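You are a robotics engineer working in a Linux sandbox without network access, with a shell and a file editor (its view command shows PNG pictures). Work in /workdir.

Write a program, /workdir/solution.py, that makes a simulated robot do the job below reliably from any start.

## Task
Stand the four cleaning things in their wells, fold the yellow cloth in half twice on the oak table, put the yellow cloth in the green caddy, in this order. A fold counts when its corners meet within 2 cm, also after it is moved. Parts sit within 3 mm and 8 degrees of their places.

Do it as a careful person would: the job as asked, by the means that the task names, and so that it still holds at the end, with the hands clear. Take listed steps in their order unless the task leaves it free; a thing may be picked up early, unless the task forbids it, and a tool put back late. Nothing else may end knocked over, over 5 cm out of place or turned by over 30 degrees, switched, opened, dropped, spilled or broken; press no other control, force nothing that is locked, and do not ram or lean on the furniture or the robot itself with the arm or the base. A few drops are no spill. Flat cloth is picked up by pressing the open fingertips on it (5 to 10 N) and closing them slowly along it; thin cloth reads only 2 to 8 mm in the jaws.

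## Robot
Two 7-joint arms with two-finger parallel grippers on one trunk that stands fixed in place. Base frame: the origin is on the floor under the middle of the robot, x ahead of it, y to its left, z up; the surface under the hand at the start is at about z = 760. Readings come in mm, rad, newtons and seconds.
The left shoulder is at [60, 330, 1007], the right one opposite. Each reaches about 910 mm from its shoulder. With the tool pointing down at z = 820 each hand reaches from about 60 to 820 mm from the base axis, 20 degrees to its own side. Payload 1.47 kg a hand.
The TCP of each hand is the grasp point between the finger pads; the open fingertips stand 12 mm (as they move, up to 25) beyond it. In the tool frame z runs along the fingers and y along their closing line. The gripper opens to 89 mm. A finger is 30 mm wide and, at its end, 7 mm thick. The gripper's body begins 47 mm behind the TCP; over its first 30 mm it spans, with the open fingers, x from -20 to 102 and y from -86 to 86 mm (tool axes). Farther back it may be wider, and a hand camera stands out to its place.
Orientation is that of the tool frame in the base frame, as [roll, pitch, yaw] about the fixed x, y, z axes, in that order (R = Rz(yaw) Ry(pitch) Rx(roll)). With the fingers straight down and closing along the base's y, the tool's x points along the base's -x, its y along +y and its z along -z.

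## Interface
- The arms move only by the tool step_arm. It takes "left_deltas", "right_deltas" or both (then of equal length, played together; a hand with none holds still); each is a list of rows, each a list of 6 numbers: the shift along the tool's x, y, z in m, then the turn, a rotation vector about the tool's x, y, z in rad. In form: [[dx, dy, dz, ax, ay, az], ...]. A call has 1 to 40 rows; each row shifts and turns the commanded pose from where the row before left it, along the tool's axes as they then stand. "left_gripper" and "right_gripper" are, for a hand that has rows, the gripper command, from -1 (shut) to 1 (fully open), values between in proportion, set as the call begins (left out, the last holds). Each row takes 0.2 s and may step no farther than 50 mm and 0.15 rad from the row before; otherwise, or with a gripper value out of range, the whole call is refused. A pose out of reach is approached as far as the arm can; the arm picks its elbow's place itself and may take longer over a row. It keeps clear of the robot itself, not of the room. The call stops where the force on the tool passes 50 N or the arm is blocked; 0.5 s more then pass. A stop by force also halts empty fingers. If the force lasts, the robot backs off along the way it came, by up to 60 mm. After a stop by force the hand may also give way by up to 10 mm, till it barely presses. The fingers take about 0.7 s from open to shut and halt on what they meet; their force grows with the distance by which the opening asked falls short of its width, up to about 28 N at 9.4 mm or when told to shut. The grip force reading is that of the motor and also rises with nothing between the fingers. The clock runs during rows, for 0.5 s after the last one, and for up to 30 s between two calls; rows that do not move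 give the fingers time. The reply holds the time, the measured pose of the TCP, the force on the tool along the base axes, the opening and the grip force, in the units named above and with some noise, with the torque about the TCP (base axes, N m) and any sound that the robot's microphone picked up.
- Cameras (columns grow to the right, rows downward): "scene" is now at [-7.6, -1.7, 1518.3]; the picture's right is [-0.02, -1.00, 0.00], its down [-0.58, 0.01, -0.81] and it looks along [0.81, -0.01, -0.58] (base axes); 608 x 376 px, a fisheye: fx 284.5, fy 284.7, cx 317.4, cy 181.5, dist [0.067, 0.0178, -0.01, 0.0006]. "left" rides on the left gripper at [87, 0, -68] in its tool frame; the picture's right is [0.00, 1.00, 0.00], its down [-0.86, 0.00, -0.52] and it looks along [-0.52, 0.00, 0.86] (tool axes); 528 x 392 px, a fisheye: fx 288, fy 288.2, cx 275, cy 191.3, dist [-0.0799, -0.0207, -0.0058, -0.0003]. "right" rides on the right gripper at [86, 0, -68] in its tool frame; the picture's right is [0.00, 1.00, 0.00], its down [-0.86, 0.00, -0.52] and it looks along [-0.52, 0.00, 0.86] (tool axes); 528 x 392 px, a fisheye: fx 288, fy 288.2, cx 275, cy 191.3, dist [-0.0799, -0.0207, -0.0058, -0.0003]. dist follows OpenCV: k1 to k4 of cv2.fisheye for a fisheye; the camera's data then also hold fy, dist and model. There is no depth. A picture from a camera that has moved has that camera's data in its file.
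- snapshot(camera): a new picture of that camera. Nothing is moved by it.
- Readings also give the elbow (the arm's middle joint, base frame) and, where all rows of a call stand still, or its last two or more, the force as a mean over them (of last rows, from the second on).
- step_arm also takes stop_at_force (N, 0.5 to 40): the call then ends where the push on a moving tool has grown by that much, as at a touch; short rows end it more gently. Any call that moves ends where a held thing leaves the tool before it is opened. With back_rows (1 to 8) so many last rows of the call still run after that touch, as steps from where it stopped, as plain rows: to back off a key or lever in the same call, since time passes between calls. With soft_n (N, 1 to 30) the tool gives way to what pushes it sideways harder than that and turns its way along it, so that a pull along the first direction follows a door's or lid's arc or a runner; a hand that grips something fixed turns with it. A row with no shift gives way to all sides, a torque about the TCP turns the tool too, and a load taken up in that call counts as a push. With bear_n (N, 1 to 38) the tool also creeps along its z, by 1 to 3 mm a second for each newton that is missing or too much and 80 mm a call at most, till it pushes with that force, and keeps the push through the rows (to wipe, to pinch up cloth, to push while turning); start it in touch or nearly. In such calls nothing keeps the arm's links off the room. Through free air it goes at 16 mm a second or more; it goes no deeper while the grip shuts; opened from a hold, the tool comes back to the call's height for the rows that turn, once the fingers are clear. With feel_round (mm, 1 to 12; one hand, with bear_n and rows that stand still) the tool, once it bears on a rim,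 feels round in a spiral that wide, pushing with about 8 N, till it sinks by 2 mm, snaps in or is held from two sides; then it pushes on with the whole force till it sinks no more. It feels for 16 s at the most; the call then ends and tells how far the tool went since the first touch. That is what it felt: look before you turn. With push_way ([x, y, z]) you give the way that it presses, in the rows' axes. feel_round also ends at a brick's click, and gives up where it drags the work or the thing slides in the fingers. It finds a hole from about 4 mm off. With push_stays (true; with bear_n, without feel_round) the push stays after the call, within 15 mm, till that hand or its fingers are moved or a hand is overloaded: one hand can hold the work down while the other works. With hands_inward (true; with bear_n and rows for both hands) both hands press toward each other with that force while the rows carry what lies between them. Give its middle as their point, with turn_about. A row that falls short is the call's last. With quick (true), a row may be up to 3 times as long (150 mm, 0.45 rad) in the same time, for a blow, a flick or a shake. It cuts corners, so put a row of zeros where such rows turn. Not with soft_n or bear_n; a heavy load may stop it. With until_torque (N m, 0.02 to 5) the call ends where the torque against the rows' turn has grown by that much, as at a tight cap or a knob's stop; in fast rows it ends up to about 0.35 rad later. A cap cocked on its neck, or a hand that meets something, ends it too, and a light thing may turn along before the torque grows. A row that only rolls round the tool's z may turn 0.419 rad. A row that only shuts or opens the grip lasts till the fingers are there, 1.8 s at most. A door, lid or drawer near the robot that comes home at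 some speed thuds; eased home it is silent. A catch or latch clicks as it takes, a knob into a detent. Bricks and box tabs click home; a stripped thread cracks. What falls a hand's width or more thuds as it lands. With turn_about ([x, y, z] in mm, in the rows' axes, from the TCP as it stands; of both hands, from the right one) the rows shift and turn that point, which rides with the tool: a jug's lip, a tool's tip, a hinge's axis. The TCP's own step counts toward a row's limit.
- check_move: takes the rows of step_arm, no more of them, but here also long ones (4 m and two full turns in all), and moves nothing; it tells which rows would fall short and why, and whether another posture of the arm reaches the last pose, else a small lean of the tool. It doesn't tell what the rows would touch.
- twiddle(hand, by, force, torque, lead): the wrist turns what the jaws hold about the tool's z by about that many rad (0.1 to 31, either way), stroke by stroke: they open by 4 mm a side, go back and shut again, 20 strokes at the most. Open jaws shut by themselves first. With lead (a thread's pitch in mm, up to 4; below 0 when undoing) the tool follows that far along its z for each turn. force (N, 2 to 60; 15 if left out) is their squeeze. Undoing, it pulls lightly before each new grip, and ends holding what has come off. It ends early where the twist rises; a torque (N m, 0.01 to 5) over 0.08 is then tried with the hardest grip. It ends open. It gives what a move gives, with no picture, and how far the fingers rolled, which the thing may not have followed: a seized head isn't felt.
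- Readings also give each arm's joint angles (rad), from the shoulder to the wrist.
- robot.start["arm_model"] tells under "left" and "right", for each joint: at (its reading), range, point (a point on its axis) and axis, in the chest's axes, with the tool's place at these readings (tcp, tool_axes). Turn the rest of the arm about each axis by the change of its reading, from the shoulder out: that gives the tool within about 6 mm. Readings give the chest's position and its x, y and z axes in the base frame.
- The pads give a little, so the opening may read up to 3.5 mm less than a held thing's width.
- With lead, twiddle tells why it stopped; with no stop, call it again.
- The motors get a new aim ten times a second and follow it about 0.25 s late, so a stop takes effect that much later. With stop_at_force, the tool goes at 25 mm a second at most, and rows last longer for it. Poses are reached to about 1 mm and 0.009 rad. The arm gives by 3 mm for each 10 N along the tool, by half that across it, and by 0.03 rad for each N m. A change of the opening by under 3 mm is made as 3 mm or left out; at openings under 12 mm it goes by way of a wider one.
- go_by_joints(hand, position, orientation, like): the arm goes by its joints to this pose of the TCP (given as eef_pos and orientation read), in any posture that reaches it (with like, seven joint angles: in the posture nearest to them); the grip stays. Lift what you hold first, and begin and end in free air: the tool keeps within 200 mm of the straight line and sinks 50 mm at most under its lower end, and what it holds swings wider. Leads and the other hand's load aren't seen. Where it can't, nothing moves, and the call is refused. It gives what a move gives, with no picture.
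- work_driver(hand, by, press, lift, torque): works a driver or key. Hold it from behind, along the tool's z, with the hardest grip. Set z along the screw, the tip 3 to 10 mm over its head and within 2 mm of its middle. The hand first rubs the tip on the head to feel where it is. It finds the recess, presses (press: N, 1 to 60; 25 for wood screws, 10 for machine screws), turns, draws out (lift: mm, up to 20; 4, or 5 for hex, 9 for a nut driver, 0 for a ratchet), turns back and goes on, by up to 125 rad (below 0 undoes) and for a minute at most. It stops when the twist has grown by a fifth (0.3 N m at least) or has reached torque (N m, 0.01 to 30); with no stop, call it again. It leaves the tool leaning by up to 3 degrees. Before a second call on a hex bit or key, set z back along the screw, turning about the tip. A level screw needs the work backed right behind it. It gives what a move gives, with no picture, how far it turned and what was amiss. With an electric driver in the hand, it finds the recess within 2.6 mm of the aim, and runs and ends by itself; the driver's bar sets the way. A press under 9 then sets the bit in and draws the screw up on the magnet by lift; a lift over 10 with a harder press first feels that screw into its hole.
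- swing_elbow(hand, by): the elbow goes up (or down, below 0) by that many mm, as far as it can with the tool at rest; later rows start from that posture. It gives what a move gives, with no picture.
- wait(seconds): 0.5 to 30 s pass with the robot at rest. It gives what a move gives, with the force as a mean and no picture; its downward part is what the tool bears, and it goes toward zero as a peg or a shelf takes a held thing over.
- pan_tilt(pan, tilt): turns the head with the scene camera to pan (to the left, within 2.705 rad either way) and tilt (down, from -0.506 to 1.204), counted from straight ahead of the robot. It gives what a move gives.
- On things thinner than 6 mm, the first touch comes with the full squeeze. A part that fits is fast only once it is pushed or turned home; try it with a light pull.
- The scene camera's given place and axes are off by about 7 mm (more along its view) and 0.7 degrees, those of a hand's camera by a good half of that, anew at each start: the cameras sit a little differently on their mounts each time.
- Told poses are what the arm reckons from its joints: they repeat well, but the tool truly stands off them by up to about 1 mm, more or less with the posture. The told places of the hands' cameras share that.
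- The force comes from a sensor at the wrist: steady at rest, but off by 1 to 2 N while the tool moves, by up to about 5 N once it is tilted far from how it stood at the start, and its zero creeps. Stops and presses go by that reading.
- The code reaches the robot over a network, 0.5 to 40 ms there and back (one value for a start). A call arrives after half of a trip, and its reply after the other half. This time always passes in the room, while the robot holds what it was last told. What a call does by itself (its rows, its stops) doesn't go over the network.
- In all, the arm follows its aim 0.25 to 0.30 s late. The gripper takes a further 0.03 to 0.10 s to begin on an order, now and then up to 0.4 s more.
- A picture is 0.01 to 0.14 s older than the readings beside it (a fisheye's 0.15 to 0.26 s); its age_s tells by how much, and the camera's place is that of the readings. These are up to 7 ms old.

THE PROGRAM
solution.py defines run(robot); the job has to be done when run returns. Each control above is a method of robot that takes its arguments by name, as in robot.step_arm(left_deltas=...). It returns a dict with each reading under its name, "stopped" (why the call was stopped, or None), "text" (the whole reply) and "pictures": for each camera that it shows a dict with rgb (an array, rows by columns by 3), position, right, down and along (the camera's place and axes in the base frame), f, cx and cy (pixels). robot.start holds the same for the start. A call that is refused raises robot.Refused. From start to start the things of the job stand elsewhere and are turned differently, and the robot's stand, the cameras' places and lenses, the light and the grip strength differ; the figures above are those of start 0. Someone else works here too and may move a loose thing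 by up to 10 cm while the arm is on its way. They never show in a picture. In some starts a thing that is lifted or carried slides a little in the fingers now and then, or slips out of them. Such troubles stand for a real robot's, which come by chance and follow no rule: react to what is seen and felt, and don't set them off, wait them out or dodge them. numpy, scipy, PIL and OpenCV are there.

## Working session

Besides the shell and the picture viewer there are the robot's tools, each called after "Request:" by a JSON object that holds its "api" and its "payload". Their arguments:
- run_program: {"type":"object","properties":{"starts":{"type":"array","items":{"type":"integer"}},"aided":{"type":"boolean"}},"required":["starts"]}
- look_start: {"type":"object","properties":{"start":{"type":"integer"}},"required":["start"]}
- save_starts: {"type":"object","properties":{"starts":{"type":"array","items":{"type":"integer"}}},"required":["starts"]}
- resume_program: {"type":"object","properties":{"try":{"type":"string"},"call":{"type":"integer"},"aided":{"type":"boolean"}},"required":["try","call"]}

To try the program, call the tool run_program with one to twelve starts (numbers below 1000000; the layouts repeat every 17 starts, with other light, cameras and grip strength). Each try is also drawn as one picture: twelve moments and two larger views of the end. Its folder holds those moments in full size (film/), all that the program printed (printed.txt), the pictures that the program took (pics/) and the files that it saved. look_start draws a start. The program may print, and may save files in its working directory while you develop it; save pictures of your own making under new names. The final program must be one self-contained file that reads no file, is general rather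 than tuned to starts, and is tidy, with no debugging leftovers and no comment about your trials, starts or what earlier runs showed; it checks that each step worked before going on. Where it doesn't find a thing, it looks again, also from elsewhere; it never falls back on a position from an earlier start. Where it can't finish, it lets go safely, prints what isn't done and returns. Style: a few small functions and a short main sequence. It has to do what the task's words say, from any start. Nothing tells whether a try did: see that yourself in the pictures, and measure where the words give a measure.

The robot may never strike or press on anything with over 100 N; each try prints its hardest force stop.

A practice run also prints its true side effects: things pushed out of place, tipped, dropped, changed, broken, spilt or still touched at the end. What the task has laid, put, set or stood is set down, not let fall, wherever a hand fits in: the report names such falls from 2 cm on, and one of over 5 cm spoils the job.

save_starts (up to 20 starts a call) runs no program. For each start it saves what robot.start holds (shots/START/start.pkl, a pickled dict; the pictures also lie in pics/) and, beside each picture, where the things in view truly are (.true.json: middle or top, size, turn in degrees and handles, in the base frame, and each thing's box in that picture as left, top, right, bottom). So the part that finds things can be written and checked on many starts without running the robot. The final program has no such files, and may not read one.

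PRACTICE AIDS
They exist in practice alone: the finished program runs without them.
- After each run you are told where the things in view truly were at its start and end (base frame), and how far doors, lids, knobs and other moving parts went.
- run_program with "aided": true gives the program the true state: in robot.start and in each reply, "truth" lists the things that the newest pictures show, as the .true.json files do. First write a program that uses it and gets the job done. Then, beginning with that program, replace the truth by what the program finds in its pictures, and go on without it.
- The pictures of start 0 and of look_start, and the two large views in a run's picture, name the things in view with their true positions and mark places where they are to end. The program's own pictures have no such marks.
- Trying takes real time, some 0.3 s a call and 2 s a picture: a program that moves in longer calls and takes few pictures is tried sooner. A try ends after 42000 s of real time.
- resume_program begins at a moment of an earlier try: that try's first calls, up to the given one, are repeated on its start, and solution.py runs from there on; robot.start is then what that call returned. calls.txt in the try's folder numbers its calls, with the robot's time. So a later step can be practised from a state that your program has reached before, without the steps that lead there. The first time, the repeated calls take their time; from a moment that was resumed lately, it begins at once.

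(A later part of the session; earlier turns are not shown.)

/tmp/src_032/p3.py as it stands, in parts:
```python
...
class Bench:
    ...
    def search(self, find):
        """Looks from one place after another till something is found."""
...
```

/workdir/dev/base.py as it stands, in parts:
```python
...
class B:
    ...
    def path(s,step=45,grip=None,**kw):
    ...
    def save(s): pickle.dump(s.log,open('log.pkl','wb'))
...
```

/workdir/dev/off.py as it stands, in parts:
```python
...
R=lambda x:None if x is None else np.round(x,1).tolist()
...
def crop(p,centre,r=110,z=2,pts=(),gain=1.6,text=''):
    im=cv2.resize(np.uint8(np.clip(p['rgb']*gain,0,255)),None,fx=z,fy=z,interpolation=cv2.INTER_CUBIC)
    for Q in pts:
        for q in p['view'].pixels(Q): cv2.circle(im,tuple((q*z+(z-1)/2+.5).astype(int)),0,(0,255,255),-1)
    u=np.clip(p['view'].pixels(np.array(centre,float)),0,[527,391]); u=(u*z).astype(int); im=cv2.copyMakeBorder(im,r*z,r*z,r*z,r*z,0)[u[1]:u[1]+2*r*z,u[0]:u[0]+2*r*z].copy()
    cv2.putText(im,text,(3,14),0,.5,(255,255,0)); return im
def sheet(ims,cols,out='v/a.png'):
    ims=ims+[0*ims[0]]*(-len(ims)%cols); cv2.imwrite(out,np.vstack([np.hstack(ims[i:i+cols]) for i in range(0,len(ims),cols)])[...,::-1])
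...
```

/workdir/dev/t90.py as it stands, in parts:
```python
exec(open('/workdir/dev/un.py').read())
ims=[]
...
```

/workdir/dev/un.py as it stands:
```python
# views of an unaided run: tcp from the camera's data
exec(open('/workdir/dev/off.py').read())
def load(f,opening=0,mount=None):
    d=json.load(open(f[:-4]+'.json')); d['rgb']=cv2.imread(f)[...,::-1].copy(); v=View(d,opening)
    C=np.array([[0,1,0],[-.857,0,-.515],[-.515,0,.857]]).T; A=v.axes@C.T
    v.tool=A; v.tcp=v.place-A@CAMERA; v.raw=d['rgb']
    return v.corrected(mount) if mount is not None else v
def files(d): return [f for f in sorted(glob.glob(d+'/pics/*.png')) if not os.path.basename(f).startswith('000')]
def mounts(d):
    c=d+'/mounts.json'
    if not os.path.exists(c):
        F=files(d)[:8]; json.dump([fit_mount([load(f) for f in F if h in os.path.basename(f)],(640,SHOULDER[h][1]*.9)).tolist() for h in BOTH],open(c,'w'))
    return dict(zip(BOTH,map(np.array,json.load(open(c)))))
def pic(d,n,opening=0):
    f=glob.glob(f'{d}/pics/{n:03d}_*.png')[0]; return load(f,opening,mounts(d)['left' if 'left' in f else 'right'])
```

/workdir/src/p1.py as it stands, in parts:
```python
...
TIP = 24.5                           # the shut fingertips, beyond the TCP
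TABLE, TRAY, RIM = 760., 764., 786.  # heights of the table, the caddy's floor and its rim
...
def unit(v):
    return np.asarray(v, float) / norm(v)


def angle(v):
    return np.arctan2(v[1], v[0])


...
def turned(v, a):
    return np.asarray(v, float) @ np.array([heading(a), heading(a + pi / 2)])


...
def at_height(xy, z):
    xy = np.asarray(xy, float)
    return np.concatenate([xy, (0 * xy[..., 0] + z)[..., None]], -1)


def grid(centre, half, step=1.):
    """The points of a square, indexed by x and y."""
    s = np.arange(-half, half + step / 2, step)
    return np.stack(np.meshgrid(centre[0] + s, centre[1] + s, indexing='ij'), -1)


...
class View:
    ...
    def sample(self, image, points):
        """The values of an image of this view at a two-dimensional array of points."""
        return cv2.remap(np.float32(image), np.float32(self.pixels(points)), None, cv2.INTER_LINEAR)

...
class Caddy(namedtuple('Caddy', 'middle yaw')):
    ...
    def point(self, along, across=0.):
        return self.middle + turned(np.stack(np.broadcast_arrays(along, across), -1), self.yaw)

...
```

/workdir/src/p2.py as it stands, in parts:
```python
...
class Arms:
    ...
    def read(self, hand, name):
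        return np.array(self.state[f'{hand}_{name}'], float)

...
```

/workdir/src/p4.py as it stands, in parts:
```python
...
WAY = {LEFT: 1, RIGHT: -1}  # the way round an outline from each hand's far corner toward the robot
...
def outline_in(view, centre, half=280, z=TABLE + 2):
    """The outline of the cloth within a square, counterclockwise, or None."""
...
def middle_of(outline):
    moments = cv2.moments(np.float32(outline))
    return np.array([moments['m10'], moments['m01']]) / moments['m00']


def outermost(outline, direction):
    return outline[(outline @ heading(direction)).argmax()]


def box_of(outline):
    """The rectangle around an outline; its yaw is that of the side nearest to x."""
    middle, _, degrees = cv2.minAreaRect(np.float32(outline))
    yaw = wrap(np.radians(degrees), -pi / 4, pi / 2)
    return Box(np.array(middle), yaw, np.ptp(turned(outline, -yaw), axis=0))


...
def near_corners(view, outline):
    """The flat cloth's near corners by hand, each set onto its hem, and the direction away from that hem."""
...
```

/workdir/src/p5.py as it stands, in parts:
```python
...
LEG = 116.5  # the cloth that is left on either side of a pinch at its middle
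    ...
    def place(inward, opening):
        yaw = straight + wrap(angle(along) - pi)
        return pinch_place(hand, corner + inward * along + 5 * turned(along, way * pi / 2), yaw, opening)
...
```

View /workdir/v/a.png

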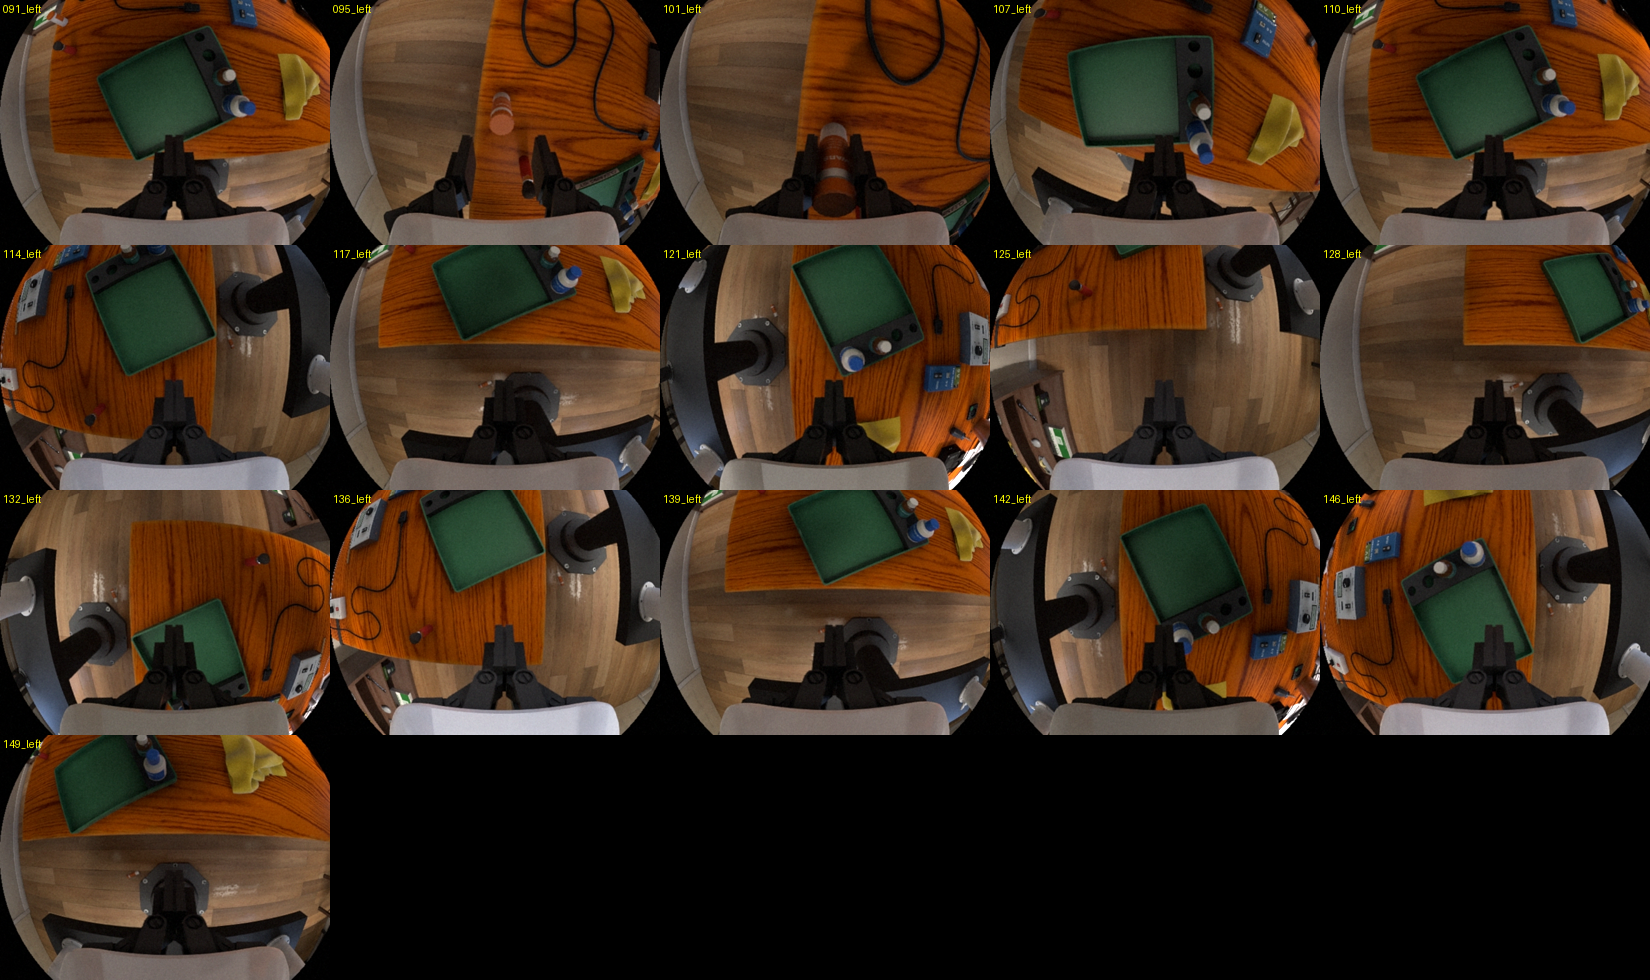

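```bash
cd /workdir; cat > dev/t92.py <<'E'
exec(open('/workdir/dev/un.py').read())
d='runs/'+sys.argv[1]; first=int(sys.argv[2]); M=mounts(d); ims=[]
for f in files(d):
    n=int(os.path.basename(f)[:3])
    if n<first or 'right' not in os.path.basename(f): continue
    v=load(f,0,M['right']); o=outline_in(v,v.place[:2]+[62,0]); c=middle_of(o); b=box_of(o); h=int(sys.argv[3]) if len(sys.argv)>3 else 165
    xy=grid(c,h,h/165)[::-1,::-1]; im=np.uint8(np.clip(v.sample(v.rgb,at_height(xy,TABLE+4))*1.5,0,255)).copy()
    cv2.putText(im,f'{n} {b.size.round()} {b.yaw:.2f}',(3,14),0,.5,(255,255,255)); ims.append(im)
sheet(ims,5)
E
python3 dev/t92.py 111_start234 130
```

```text
(no output)
```

View /workdir/v/a.png

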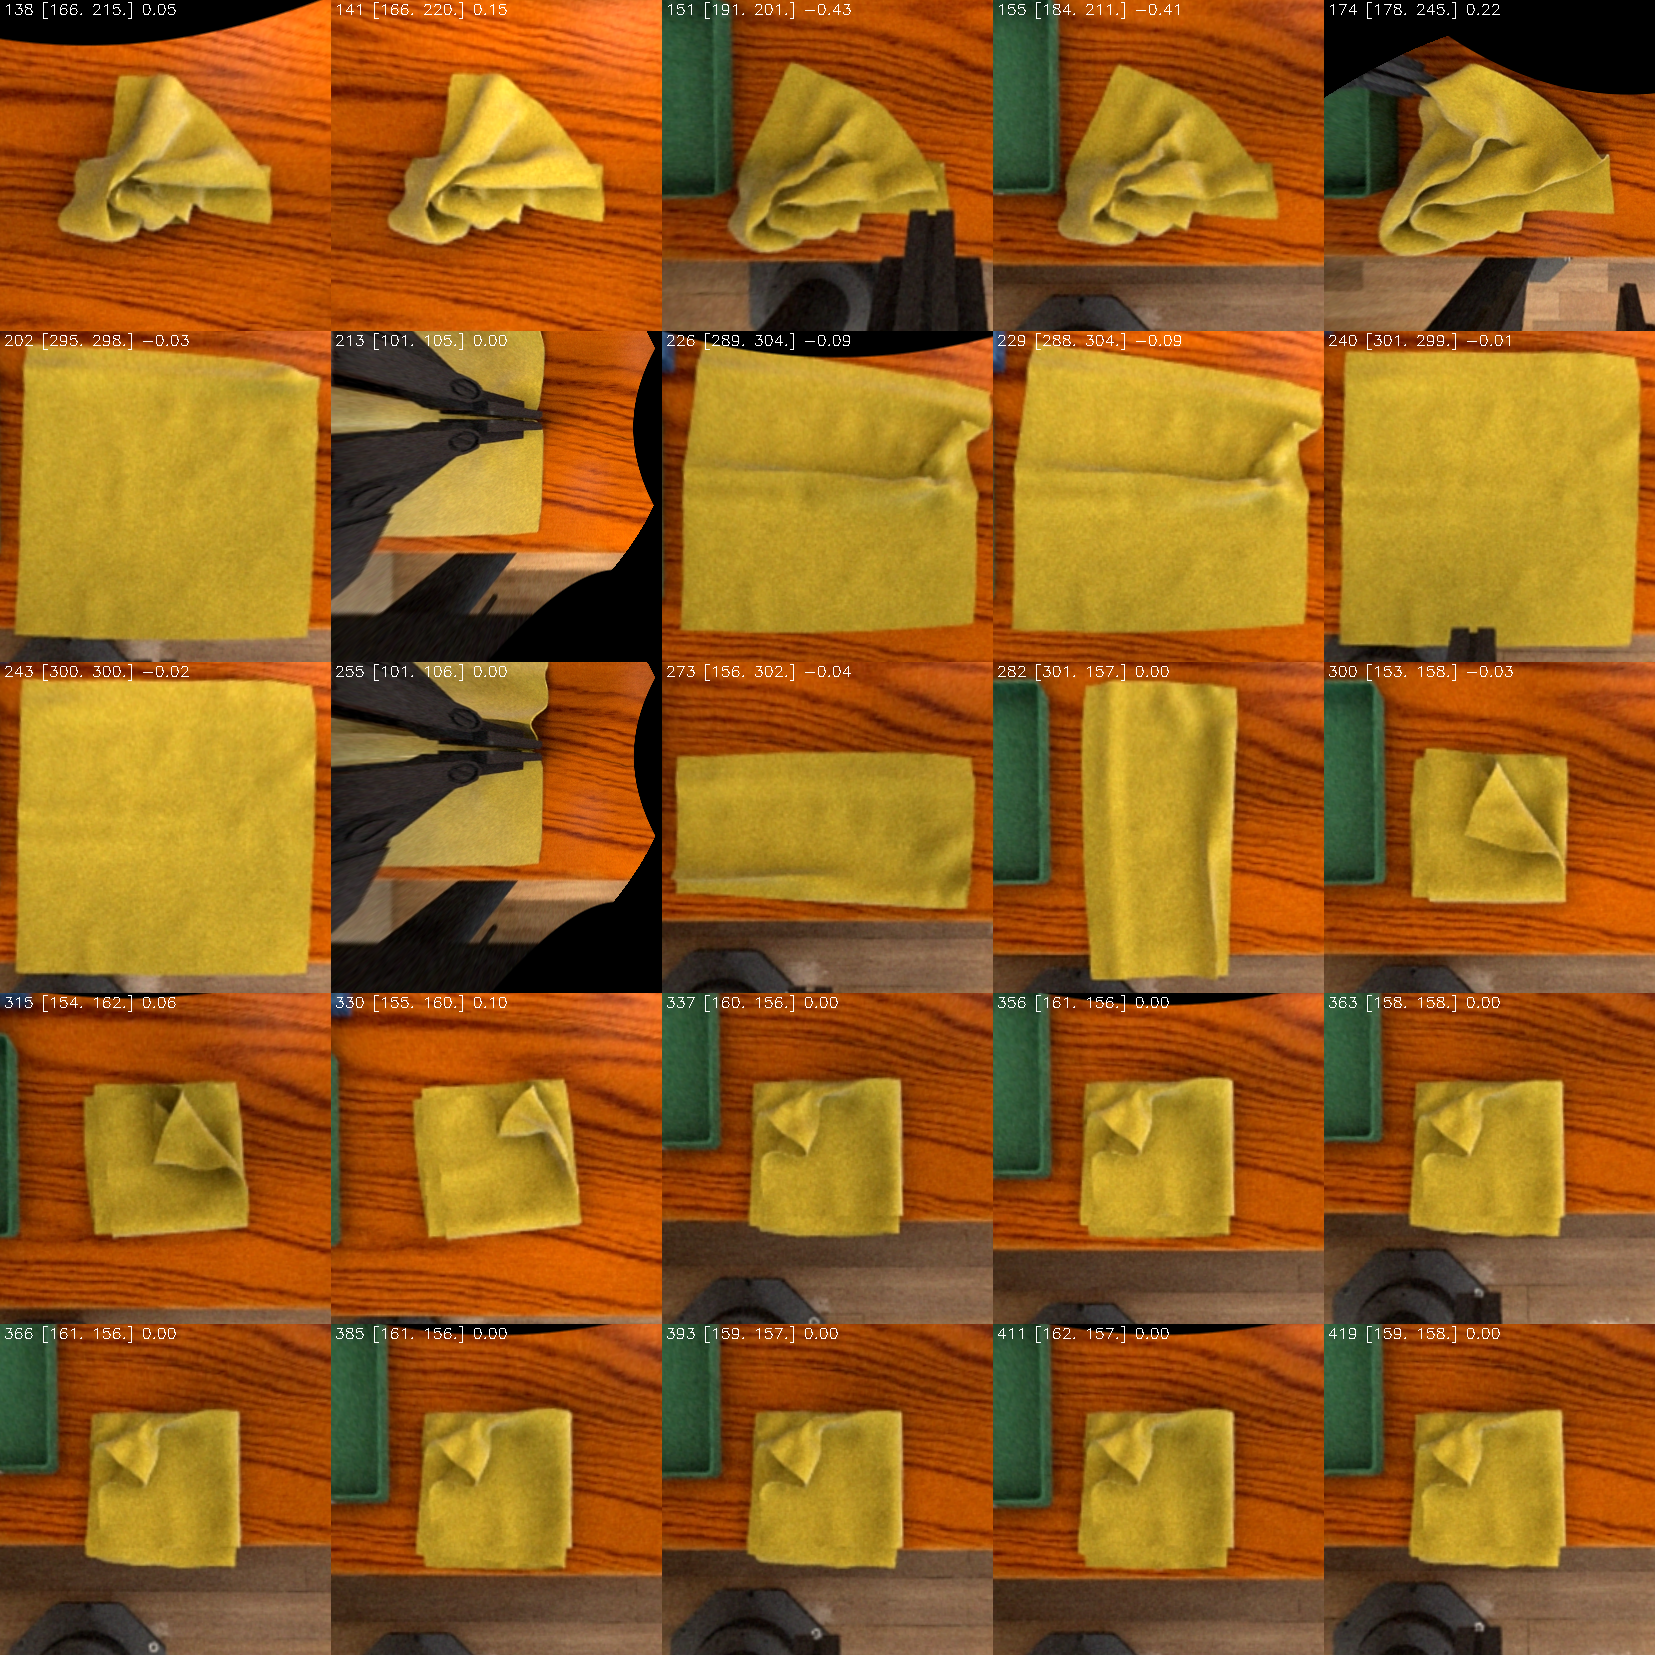

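```bash
cd /workdir; python3 -c "
from PIL import Image
F=['211_left','213_right','253_left','255_right']
W=Image.new('RGB',(1056,784))
for i,f in enumerate(F): W.paste(Image.open(f'runs/111_start234/pics/{f}.png').convert('RGB').point(lambda v:min(255,int(v*1.5))),(528*(i%2),392*(i//2)))
W.save('v/a.png')"; for d in runs/05[57]_* runs/06[06]_* runs/078_*; do python3 - $d <<'E'
import sys,re
d=sys.argv[1]; L=open(d+'/log.txt').read().split('\n'); w=legs=None
for i,l in enumerate(L):
    if l.startswith('pinch ->'): w=re.search(r' w ([\d.]+) ([\d.]+)',l).groups()
    if l.startswith('   legs'): legs=re.search(r'legs (\[.*?\])',l).group(1)
    if l.startswith('fold_once'): print(d[5:8],d[14:],w,legs,re.search(r'gaps \[(\d+, \d+)',l).group(1),end=' | ')
E
done
```

```text
055 103 ('4.5', '3.1') [117.3, 115.1] 5, 13 | 055 104 ('3.6', '3.2') [118.9, 115.4] 6, 10 | 055 109 ('3.5', '3.5') [117.3, 113.8] 4, 8 | 055 110 ('3.6', '3.3') [116.2, 116.4] 5, 9 | 055 113 ('3.5', '2.3') [119.0, 114.2] 4, 5 | 055 116 ('4.0', '3.1') [117.1, 115.1] 3, 9 | 055 118 ('3.6', '3.2') [116.5, 114.9] 4, 9 | 057 107 ('4.4', '4.1') [117.4, 115.2] 45, 9 | 057 111 ('4.0', '4.0') [117.6, 116.3] 23, 6 | 057 112 ('3.6', '4.4') [118.2, 113.8] 6, 31 | 057 114 ('3.5', '3.5') [117.5, 115.7] 4, 8 | 057 115 ('3.6', '4.1') [116.8, 114.8] 6, 10 | 057 116 ('3.6', '3.1') [117.1, 114.3] 4, 10 | 057 121 ('3.6', '4.0') [116.3, 115.1] 5, 8 | 057 132 ('3.6', '3.6') [117.0, 115.4] 6, 11 | 057 133 ('4.0', '4.0') [116.6, 115.7] 5, 9 | 057 94 ('4.0', '3.2') [118.6, 116.7] 11, 9 | 060 136 ('4.3', '3.6') [116.4, 113.7] 5, 11 | 060 138 ('3.5', '4.1') [117.0, 115.7] 6, 8 | 060 140 ('3.6', '4.0') [116.6, 115.1] 6, 9 | 060 141 ('3.6', '3.2') [117.2, 114.0] 7, 8 | 060 143 ('4.0', '3.2') [116.1, 115.5] 4, 9 | 060 145 ('3.9', '3.1')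 [117.1, 115.6] 5, 8 | 060 148 ('3.6', '4.0') [114.1, 115.4] 5, 8 | 060 149 ('3.7', '4.1') [118.0, 115.8] 5, 8 | 060 150 ('3.5', '4.0') [116.4, 115.7] 5, 10 | 066 141 ('4.4', '4.0') [117.1, 115.3] 10, 7 | 066 151 ('3.6', '3.6') [118.8, 114.9] 7, 8 | 066 152 ('4.4', '3.2') [116.3, 114.0] 7, 12 | 066 153 ('4.1', '4.1') [116.3, 115.6] 6, 11 | 066 154 ('3.9', '3.6') [118.7, 110.7] 4, 33 | 066 156 ('4.2', '4.2') [116.7, 115.3] 3, 4 | 066 157 ('4.5', '3.5') [116.8, 114.9] 6, 11 | 066 158 ('4.5', '3.8') [116.7, 114.5] 16, 9 | 066 159 ('4.4', '3.9') [116.3, 114.5] 18, 8 | 066 163 ('4.3', '3.1') [118.7, 115.8] 9, 10 | 066 164 ('3.9', '2.3') [115.9, 115.7] 9, 9 | 078 144 ('3.9', '3.9') [116.7, 114.4] 6, 11 | 078 154 ('3.6', '3.9') [116.2, 116.0] 14, 9 | 078 165 ('4.0', '4.0') [116.6, 115.2] 6, 11 | 078 166 ('4.4', '4.0') [118.2, 116.0] 5, 7 | 078 167 ('3.5', '3.2') [115.9, 116.1] 5, 12 | 078 168 ('3.9', '3.9') [117.4, 114.7] 2, 9 | 078 169 ('4.0', '3.2') [116.5, 113.7] 4, 10 | 078 170 ('4.4', '3.2') [116.6, 113.8] 6, 10 | 078 171 ('4.0', '3.2') [118.0, 115.8] 5, 9 | 078 172 ('3.6', '3.2') [117.0, 114.9] 3, 13 | 078 173 ('3.5', '4.1') [117.0, 116.0] 2, 9 | 078 174 ('3.6', '3.2') [117.5, 115.4] 7, 8 | 
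```

View /workdir/v/a.png

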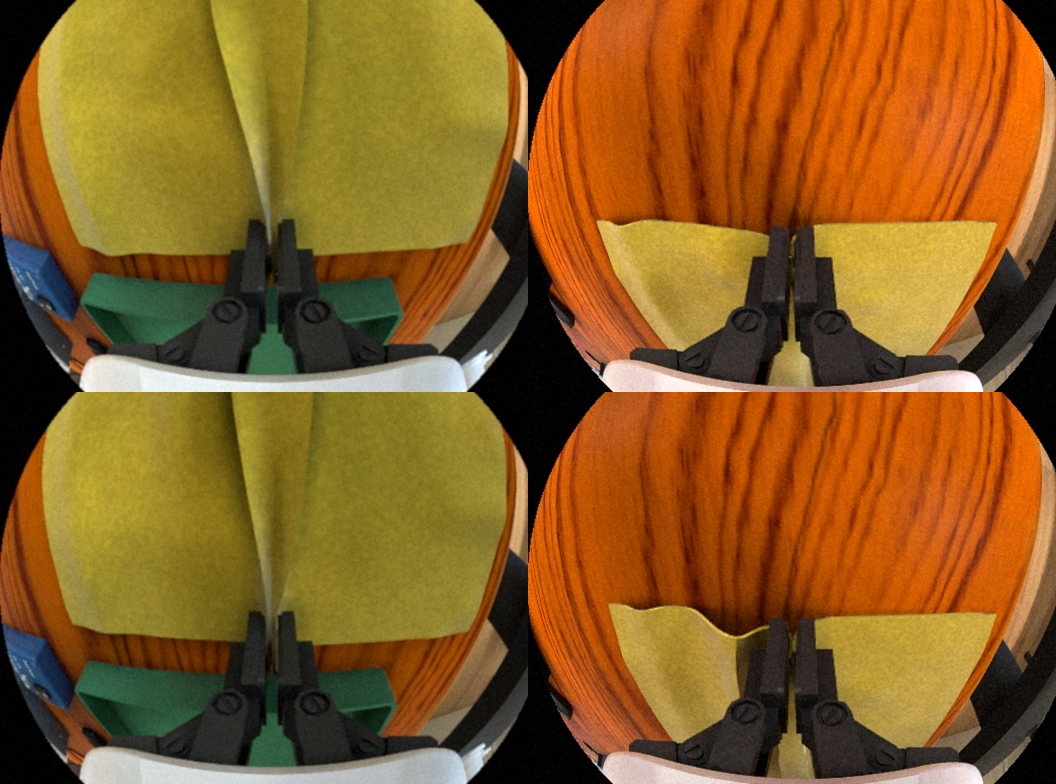

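```bash
cd /workdir; cat > dev/t93.py <<'E'
exec(open('/workdir/dev/un.py').read())
import pickle
out=[]
def measure(v,hand,tips,onward):
    r=[]
    for s in (-1,1):
        o=outline_in(v,tips+s*LEG*onward,70)
        if o is None: r+=[0,0]; continue
        c=outermost(o,WAY[hand]*(.75 if s<0 else .25)*pi); r.append(s*(c-tips)@onward)
        o=outline_in(v,tips+s*75*onward,70); l=turned(o-tips,-angle(onward))*[s,WAY[hand]]
        xs=np.arange(30,100,4.); e=np.array([l[abs(l[:,0]-x)<1.5][:,1].max(initial=-60) for x in xs]); r.append(np.ptp(e-np.polyval(np.polyfit(xs,e,1),xs)))
    return r
for d in sorted(sum((glob.glob(f'runs/{r}_start*') for r in sys.argv[1:]),[])):
    F=files(d); M=mounts(d)
    for a,b in zip(F[8:],F[9:]):
        if 'left' in os.path.basename(a) and 'right' in os.path.basename(b) and int(os.path.basename(b)[:3])-int(os.path.basename(a)[:3])<=2:
            V={h:load(f,3,M[h]) for h,f in zip(BOTH,(a,b))}
            if not all(v.tcp[2]<830 for v in V.values()): continue
            row=[]
            for h,v in V.items():
                tips=(v.tcp+TIP*v.tool[:,2])[:2]; on=unit(v.tool[:2,1]); on*=np.sign(on[0]); row+=measure(v,h,tips,on)
            out.append((d[5:8]+d[14:],os.path.basename(b)[:3],np.round(row,1))); print(out[-1][0],out[-1][1],' '.join(f'{x:5.1f}' for x in row),flush=True)
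pickle.dump(out,open('dev/pinch_'+sys.argv[1]+'.pkl','wb'))
E
echo "     L near wave far wave | R near wave far wave"; (python3 dev/t93.py 111 105 094 > /tmp/a.txt &  python3 dev/t93.py 084 085 > /tmp/b.txt; wait); cat /tmp/b.txt /tmp/a.txt
```

```text
     L near wave far wave | R near wave far wave
084175 222 114.9   3.7  80.7  63.9 115.4   1.5 102.6   4.9
084176 198 116.4   1.3  98.6   6.4 117.5   1.6 105.5   6.5
084178 219 114.4   2.6  92.6  23.7 115.5   1.1  93.5  65.6
084180 225 116.5   1.8 109.5  25.9 114.5   1.6  94.4  66.6
084181 312 116.4   1.6 115.5   7.7 114.5   1.4 102.5   4.0
084182 208 113.1   1.2 112.3   2.0 116.6   1.4  96.7   2.8
084184 205 117.5   2.5 117.5   2.7 117.5   0.9  95.5  16.1
084185 292 120.9   0.9 122.3   2.6 111.3   1.2 101.8   3.4
084186 223 116.6   1.6 113.5   3.3 115.5   1.2 109.5   7.1
085187 221 116.4   0.0 116.6   3.0 116.5   1.1 104.5   4.8
085188 219 114.4   0.9 115.5   4.1 114.5   1.3  95.4  38.0
085191 211 117.4   1.1 100.6   4.2 114.5   1.4  97.5   1.8
085192 219 116.5   2.2 115.5   2.0 113.5   1.4 101.5   4.4
085193 335 116.3   1.1 125.5   4.2 116.5   1.4 101.4   5.2
085194 252 120.5   0.9 117.5   2.1 113.5   1.5  94.5  55.7
085195 245 117.6   2.2 118.4   1.6 114.5   1.0 112.6   3.8
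085196 400 122.5   1.1 117.5   1.5 115.5   1.5  95.4  17.5
085197 200 115.3   2.7 114.5   2.2 114.5   1.0  93.4  27.8
085198 193 117.4   0.9 117.6   2.1 112.6   1.6 111.3   4.2
094199 216 119.5   0.9 117.5   1.9 116.5   1.2  95.5   3.4
094200 244 117.3   1.7 116.6   2.9 113.5   1.4 112.4   3.0
094201 371 116.4   1.7  92.7  28.8 116.5   1.2  95.4   7.8
094202 208 116.6   1.1 115.4   2.6 115.5   1.1 106.5   7.8
094203 206 119.3   2.5 118.6   2.3 116.5   1.2 105.5   6.0
094204 210 115.4   1.5 115.5   3.1 118.5   1.7 114.5   2.8
094206 209 114.7   1.7 116.3   6.5 114.5   1.6 104.5   7.9
094207 279 116.3   1.6 118.6   2.6 117.6   2.8 100.4   4.1
094208 236 116.4   1.6 114.6   3.9 112.5   1.0 105.5   4.2
094210 197 116.3   1.2 115.5   1.7 116.5   1.1  95.4   3.8
105211 229 118.5   1.1 116.5   3.8 116.5   1.4  96.5   5.4
105212 213 113.5   3.4 115.5   4.5 116.5   0.9  96.5   2.9
105213 399 118.1   1.1  83.6  29.1 114.3   1.3 103.6   6.0
105214 227 115.3   3.5 118.6   2.6 115.5   1.1 100.5   3.4
105215 194 116.5   1.3 115.5   2.4 114.5   1.6  95.5   3.8
105216 207 116.6   2.1 116.4   1.0 115.5   1.6  92.6  64.2
105217 211 115.4   1.4 113.5  38.7 114.5   1.8 109.5   8.4
105218 278 117.6   2.8 107.4   6.1 117.5   1.1 101.6   2.9
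105219 219 117.5   1.3 117.5   2.1 115.5   1.3 102.5   4.5
105220 209 113.5   2.5 113.5   1.8 114.5   1.0 104.5   5.6
105221 226 121.5   0.0 120.5   3.1 115.5   1.3  95.5   5.4
105222 210 115.5   0.9 114.5   3.4 116.5   1.1 105.5   5.0
111223 209 117.7   1.4 117.4   1.8 114.5   1.8  99.6   3.8
111224 215 115.4   2.0 116.5   2.9 118.5   2.8 115.5   4.5
111225 217 116.3   1.9 115.6   2.7 116.6   1.8  94.3  27.0
111226 206 115.5   2.0 116.5   2.6 116.5   1.3 107.5   7.0
111227 223 119.3   2.0  96.8  10.0 114.5   1.7  90.4  21.5
111228 234 119.7   0.9 116.4  24.9 116.5   1.4 103.5   7.0
111229 229 113.8   2.8 116.2   1.0 116.5   1.3 108.5   6.8
111230 235 118.3   1.2 113.6   4.0 117.6   1.7 111.3   4.1
111231 194 118.1   2.4  83.1  16.1 116.4   1.7  96.0   1.8
111233 206 115.6   2.3 116.5   0.9 116.5   1.2 100.5   2.7
111234 213 117.5   1.5  94.4  38.7 112.5   1.4  98.5   3.9
111234 255 118.5   1.3 116.5   1.1 113.5   1.0  99.5  65.7
```

```bash
cd /workdir; python3 - <<'E'
import pickle,glob
from PIL import Image,ImageDraw
L=pickle.load(open('dev/pinch_084.pkl','rb'))+pickle.load(open('dev/pinch_111.pkl','rb'))
w,h=235,95; cols=7; W=Image.new('RGB',(w*cols,h*8)); D=ImageDraw.Draw(W)
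for i,(s,n,r) in enumerate(L):
    f=glob.glob(f'runs/{s[:3]}_start{s[3:]}/pics/{n}_right.png')[0]
    W.paste(Image.open(f).convert('RGB').crop((40,170,510,360)).resize((w,h)).point(lambda v:min(255,int(v*1.5))),(w*(i%cols),h*(i//cols))); D.text((w*(i%cols)+3,h*(i//cols)+2),f'{s[3:]} {r[4]}',fill='white')
W.save('v/a.png')
E
```

```text
(no output)
```

View /workdir/v/a.png

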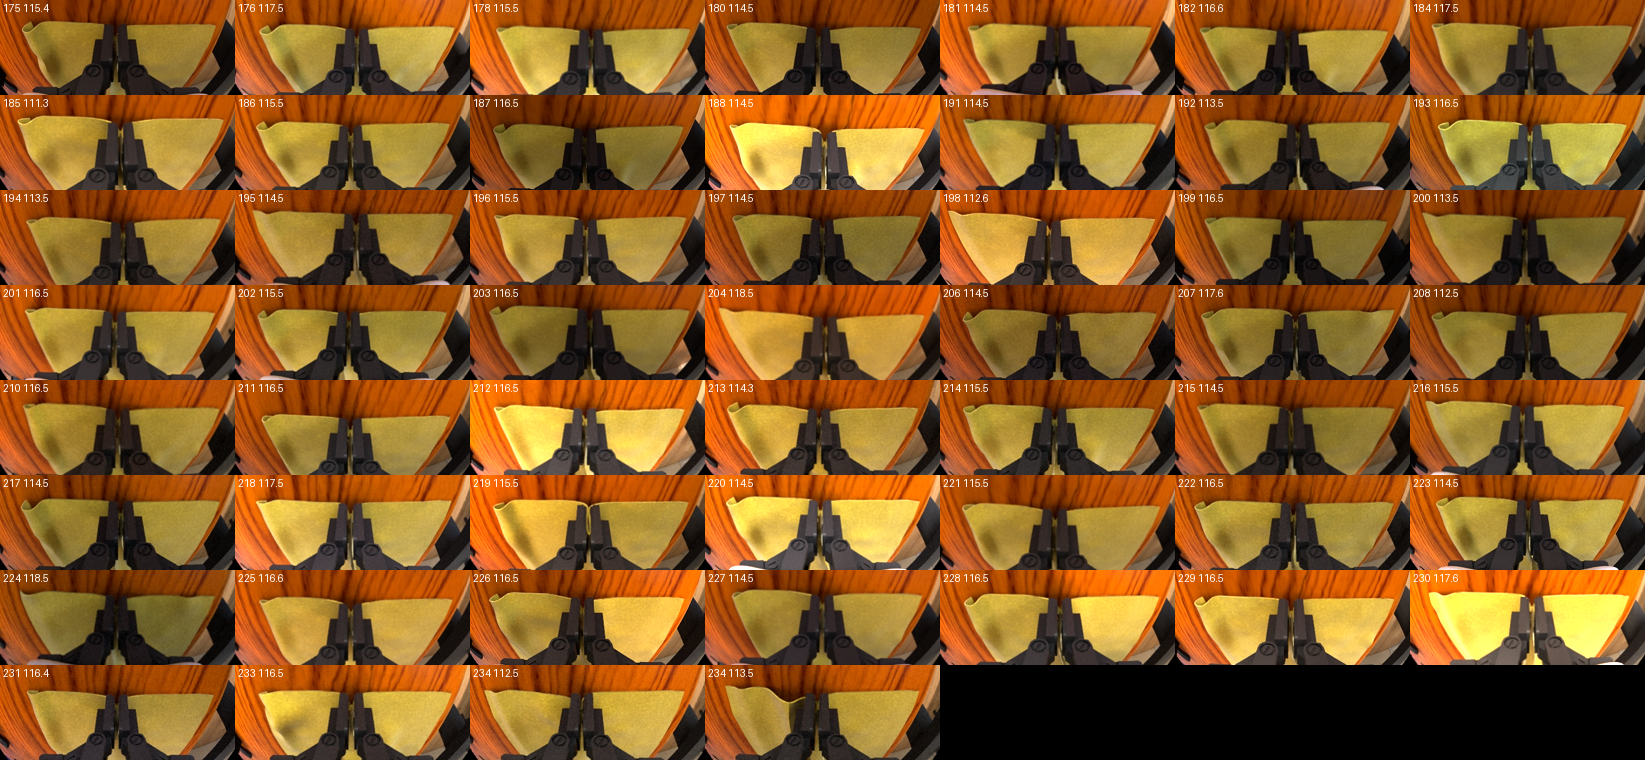

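```bash
cd /workdir; for d in runs/05[0-9]_* runs/06[0-9]_* runs/07[0-9]_* runs/083_*; do [ -f $d/log.txt ] && python3 - $d <<'E'
import sys,re,json
d=sys.argv[1]; L=open(d+'/log.txt').read().split('\n'); w=legs=None; out=[]
for i,l in enumerate(L):
    if l.startswith('pinch ->'): w=re.search(r' w ([\d.]+) ([\d.]+)',l); w=w and w.groups()
    if l.startswith('   legs'): legs=re.search(r'legs (\[.*?\])',l).group(1)
    if l.startswith('pinch_middles') and legs:
        ok='True' in l[:24]
        if not ok or out or max(abs(x-116) for x in json.loads(legs))>3.5: out.append(f"{'+' if ok else '-'}{'/'.join(w)}{legs}")
    if l.startswith('fold_once') and out: out.append('G'+re.search(r'gaps \[(\d+, \d+)',l).group(1))
if out: print(d[5:8],d[14:],*out)
E
done
```

```text
050 79 -4.3/2.3[116.4, 114.2] -4.3/2.3[118.6, 114.7] -4.0/3.6[113.8, 142.0] -3.6/3.6[115.3, 142.8] -4.0/3.3[114.2, 140.7]
050 80 -3.7/3.7[98.2, 113.4] -2.4/3.7[128.0, 113.9] -4.4/4.1[140.3, 113.2] -4.4/3.1[151.1, 112.1] -4.1/3.1[144.8, 114.1]
050 81 -4.3/9.3[116.5, 126.0] -3.7/10.5[116.3, 123.6] -4.0/10.8[117.5, 124.3] +4.0/2.8[119.0, 115.5] G9, 16
051 89 -2.7/3.1[117.2, 115.6] +3.1/4.1[116.7, 114.0] G7, 10
051 96 -3.6/2.3[114.2, 115.8] +4.0/3.2[115.8, 114.8] G5, 9
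051 97 -3.6/4.0[97.7, 115.3] -4.4/3.2[100.9, 116.9] -3.6/3.6[97.6, 116.4] +3.6/4.4[115.6, 116.1] G10, 10
051 99 -3.5/4.0[117.6, 114.7] -4.0/3.3[118.5, 116.2] +3.5/4.0[117.9, 114.4] G5, 5
055 113 -3.5/2.3[118.6, 113.2] -3.5/2.7[118.4, 114.0] -3.5/2.7[118.7, 114.7] -3.9/2.7[118.3, 114.3] +3.5/2.3[119.0, 114.2] G4, 5
055 114 -4.0/3.5[96.3, 114.7] -4.0/4.0[95.1, 115.4] -3.5/4.4[102.3, 116.3] -4.0/4.0[98.8, 115.9] -3.5/4.0[97.7, 115.3]
057 111 -30.4/3.1[126.4, 116.4] +4.0/4.0[117.6, 116.3] G23, 6
057 94 -30.4/3.2[124.6, 114.8] +4.0/3.2[118.6, 116.7] G11, 9
058 107 -2.7/2.7[-12.1, -26.4] -9.9/2.7[-20.1, -28.2] -10.9/2.4[-25.6, -27.2] -2.7/2.7[-27.5, -28.4] -2.7/2.7[-28.7, -28.1]
066 154 -3.9/2.7[116.8, 113.2] -3.9/3.3[118.2, 109.4] +3.9/3.6[118.7, 110.7] G4, 33
066 156 -3.4/3.0[116.6, 116.4] -4.2/3.0[116.6, 116.1] +4.2/4.2[116.7, 115.3] G3, 4
066 164 -3.6/2.3[114.5, 114.0] -3.9/2.9[115.6, 115.5] -4.4/2.3[117.0, 114.5] -3.9/2.9[116.5, 114.1] +3.9/2.3[115.9, 115.7] G9, 9
```

```bash
cd /workdir; cat > dev/t94.py <<'E'
exec(open('/workdir/dev/un.py').read())
d='runs/111_start234'
for top,l,r in ((202,211,213),(243,253,255)):
    v=pic(d,top); o=outline_in(v,v.place[:2]+[62,0]); c,onward=near_corners(v,o)
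    for hand,n in zip(BOTH,(l,r)):
        v=pic(d,n,3); tips=(v.tcp+TIP*v.tool[:,2])[:2]; near=outline_in(v,tips-LEG*onward,70); k=outermost(near,WAY[hand]*.75*pi)
        print(hand,'leg',round((tips-k)@onward,1),'from first corner',round((tips-c[hand])@onward,1),R(tips),R(k),round(angle(onward),3),round(angle(v.tool[:2,1])%pi,3))
E
python3 dev/t94.py; sed -n 178,200p runs/111_start234/calls.txt | tr '\n' ';'
```

```text
left leg 117.5 from first corner 148.3 [522.7, -152.5] [405.2, -142.0] -0.004 3.137
right leg 112.5 from first corner 146.7 [519.9, -426.9] [407.4, -429.4] -0.004 3.131
left leg 116.5 from first corner 147.7 [518.3, -151.1] [401.8, -142.3] 0.002 0.0
right leg 113.5 from first corner 145.4 [516.5, -428.4] [403.0, -431.6] 0.002 3.138
178 270.7 s wait;179 270.8 s snapshot;180 271.8 s wait;181 271.8 s snapshot;182 273.2 s step_arm;183 274.4 s step_arm;184 275.5 s step_arm;185 276.7 s step_arm;186 278.4 s step_arm;187 279.6 s step_arm;188 280.6 s step_arm;189 282.7 s step_arm;190 283.5 s go_by_joints;191 286.9 s step_arm;192 287.9 s wait;193 287.9 s snapshot;194 288.7 s step_arm;195 289.7 s wait;196 289.7 s snapshot;197 293.1 s step_arm;198 294.0 s step_arm;199 295.8 s step_arm;200 297.9 s step_arm;
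```

```bash
cd /workdir && wc -l src/*.py solution.py && grep -n "5\.5" src/*.py
```

```text
   354 src/p1.py
   143 src/p2.py
   315 src/p3.py
   113 src/p4.py
   432 src/p5.py
    37 src/p6.py
  1394 solution.py
  2788 total
src/p5.py:109:            return span - 5.5
src/p5.py:245:    for opening, thickness, slack in ((69, 3.05, 5.5), (71, 3.05, 5.5), (67, 3.05, 5.5), (73, 3.05, 7.5), (69, 1.5, 7.5)):
src/p5.py:344:            shift = at_height(5.5 * way, setback(opening - 11) - setback(opening)) @ tool_axes(arms.pose(RIGHT))
```

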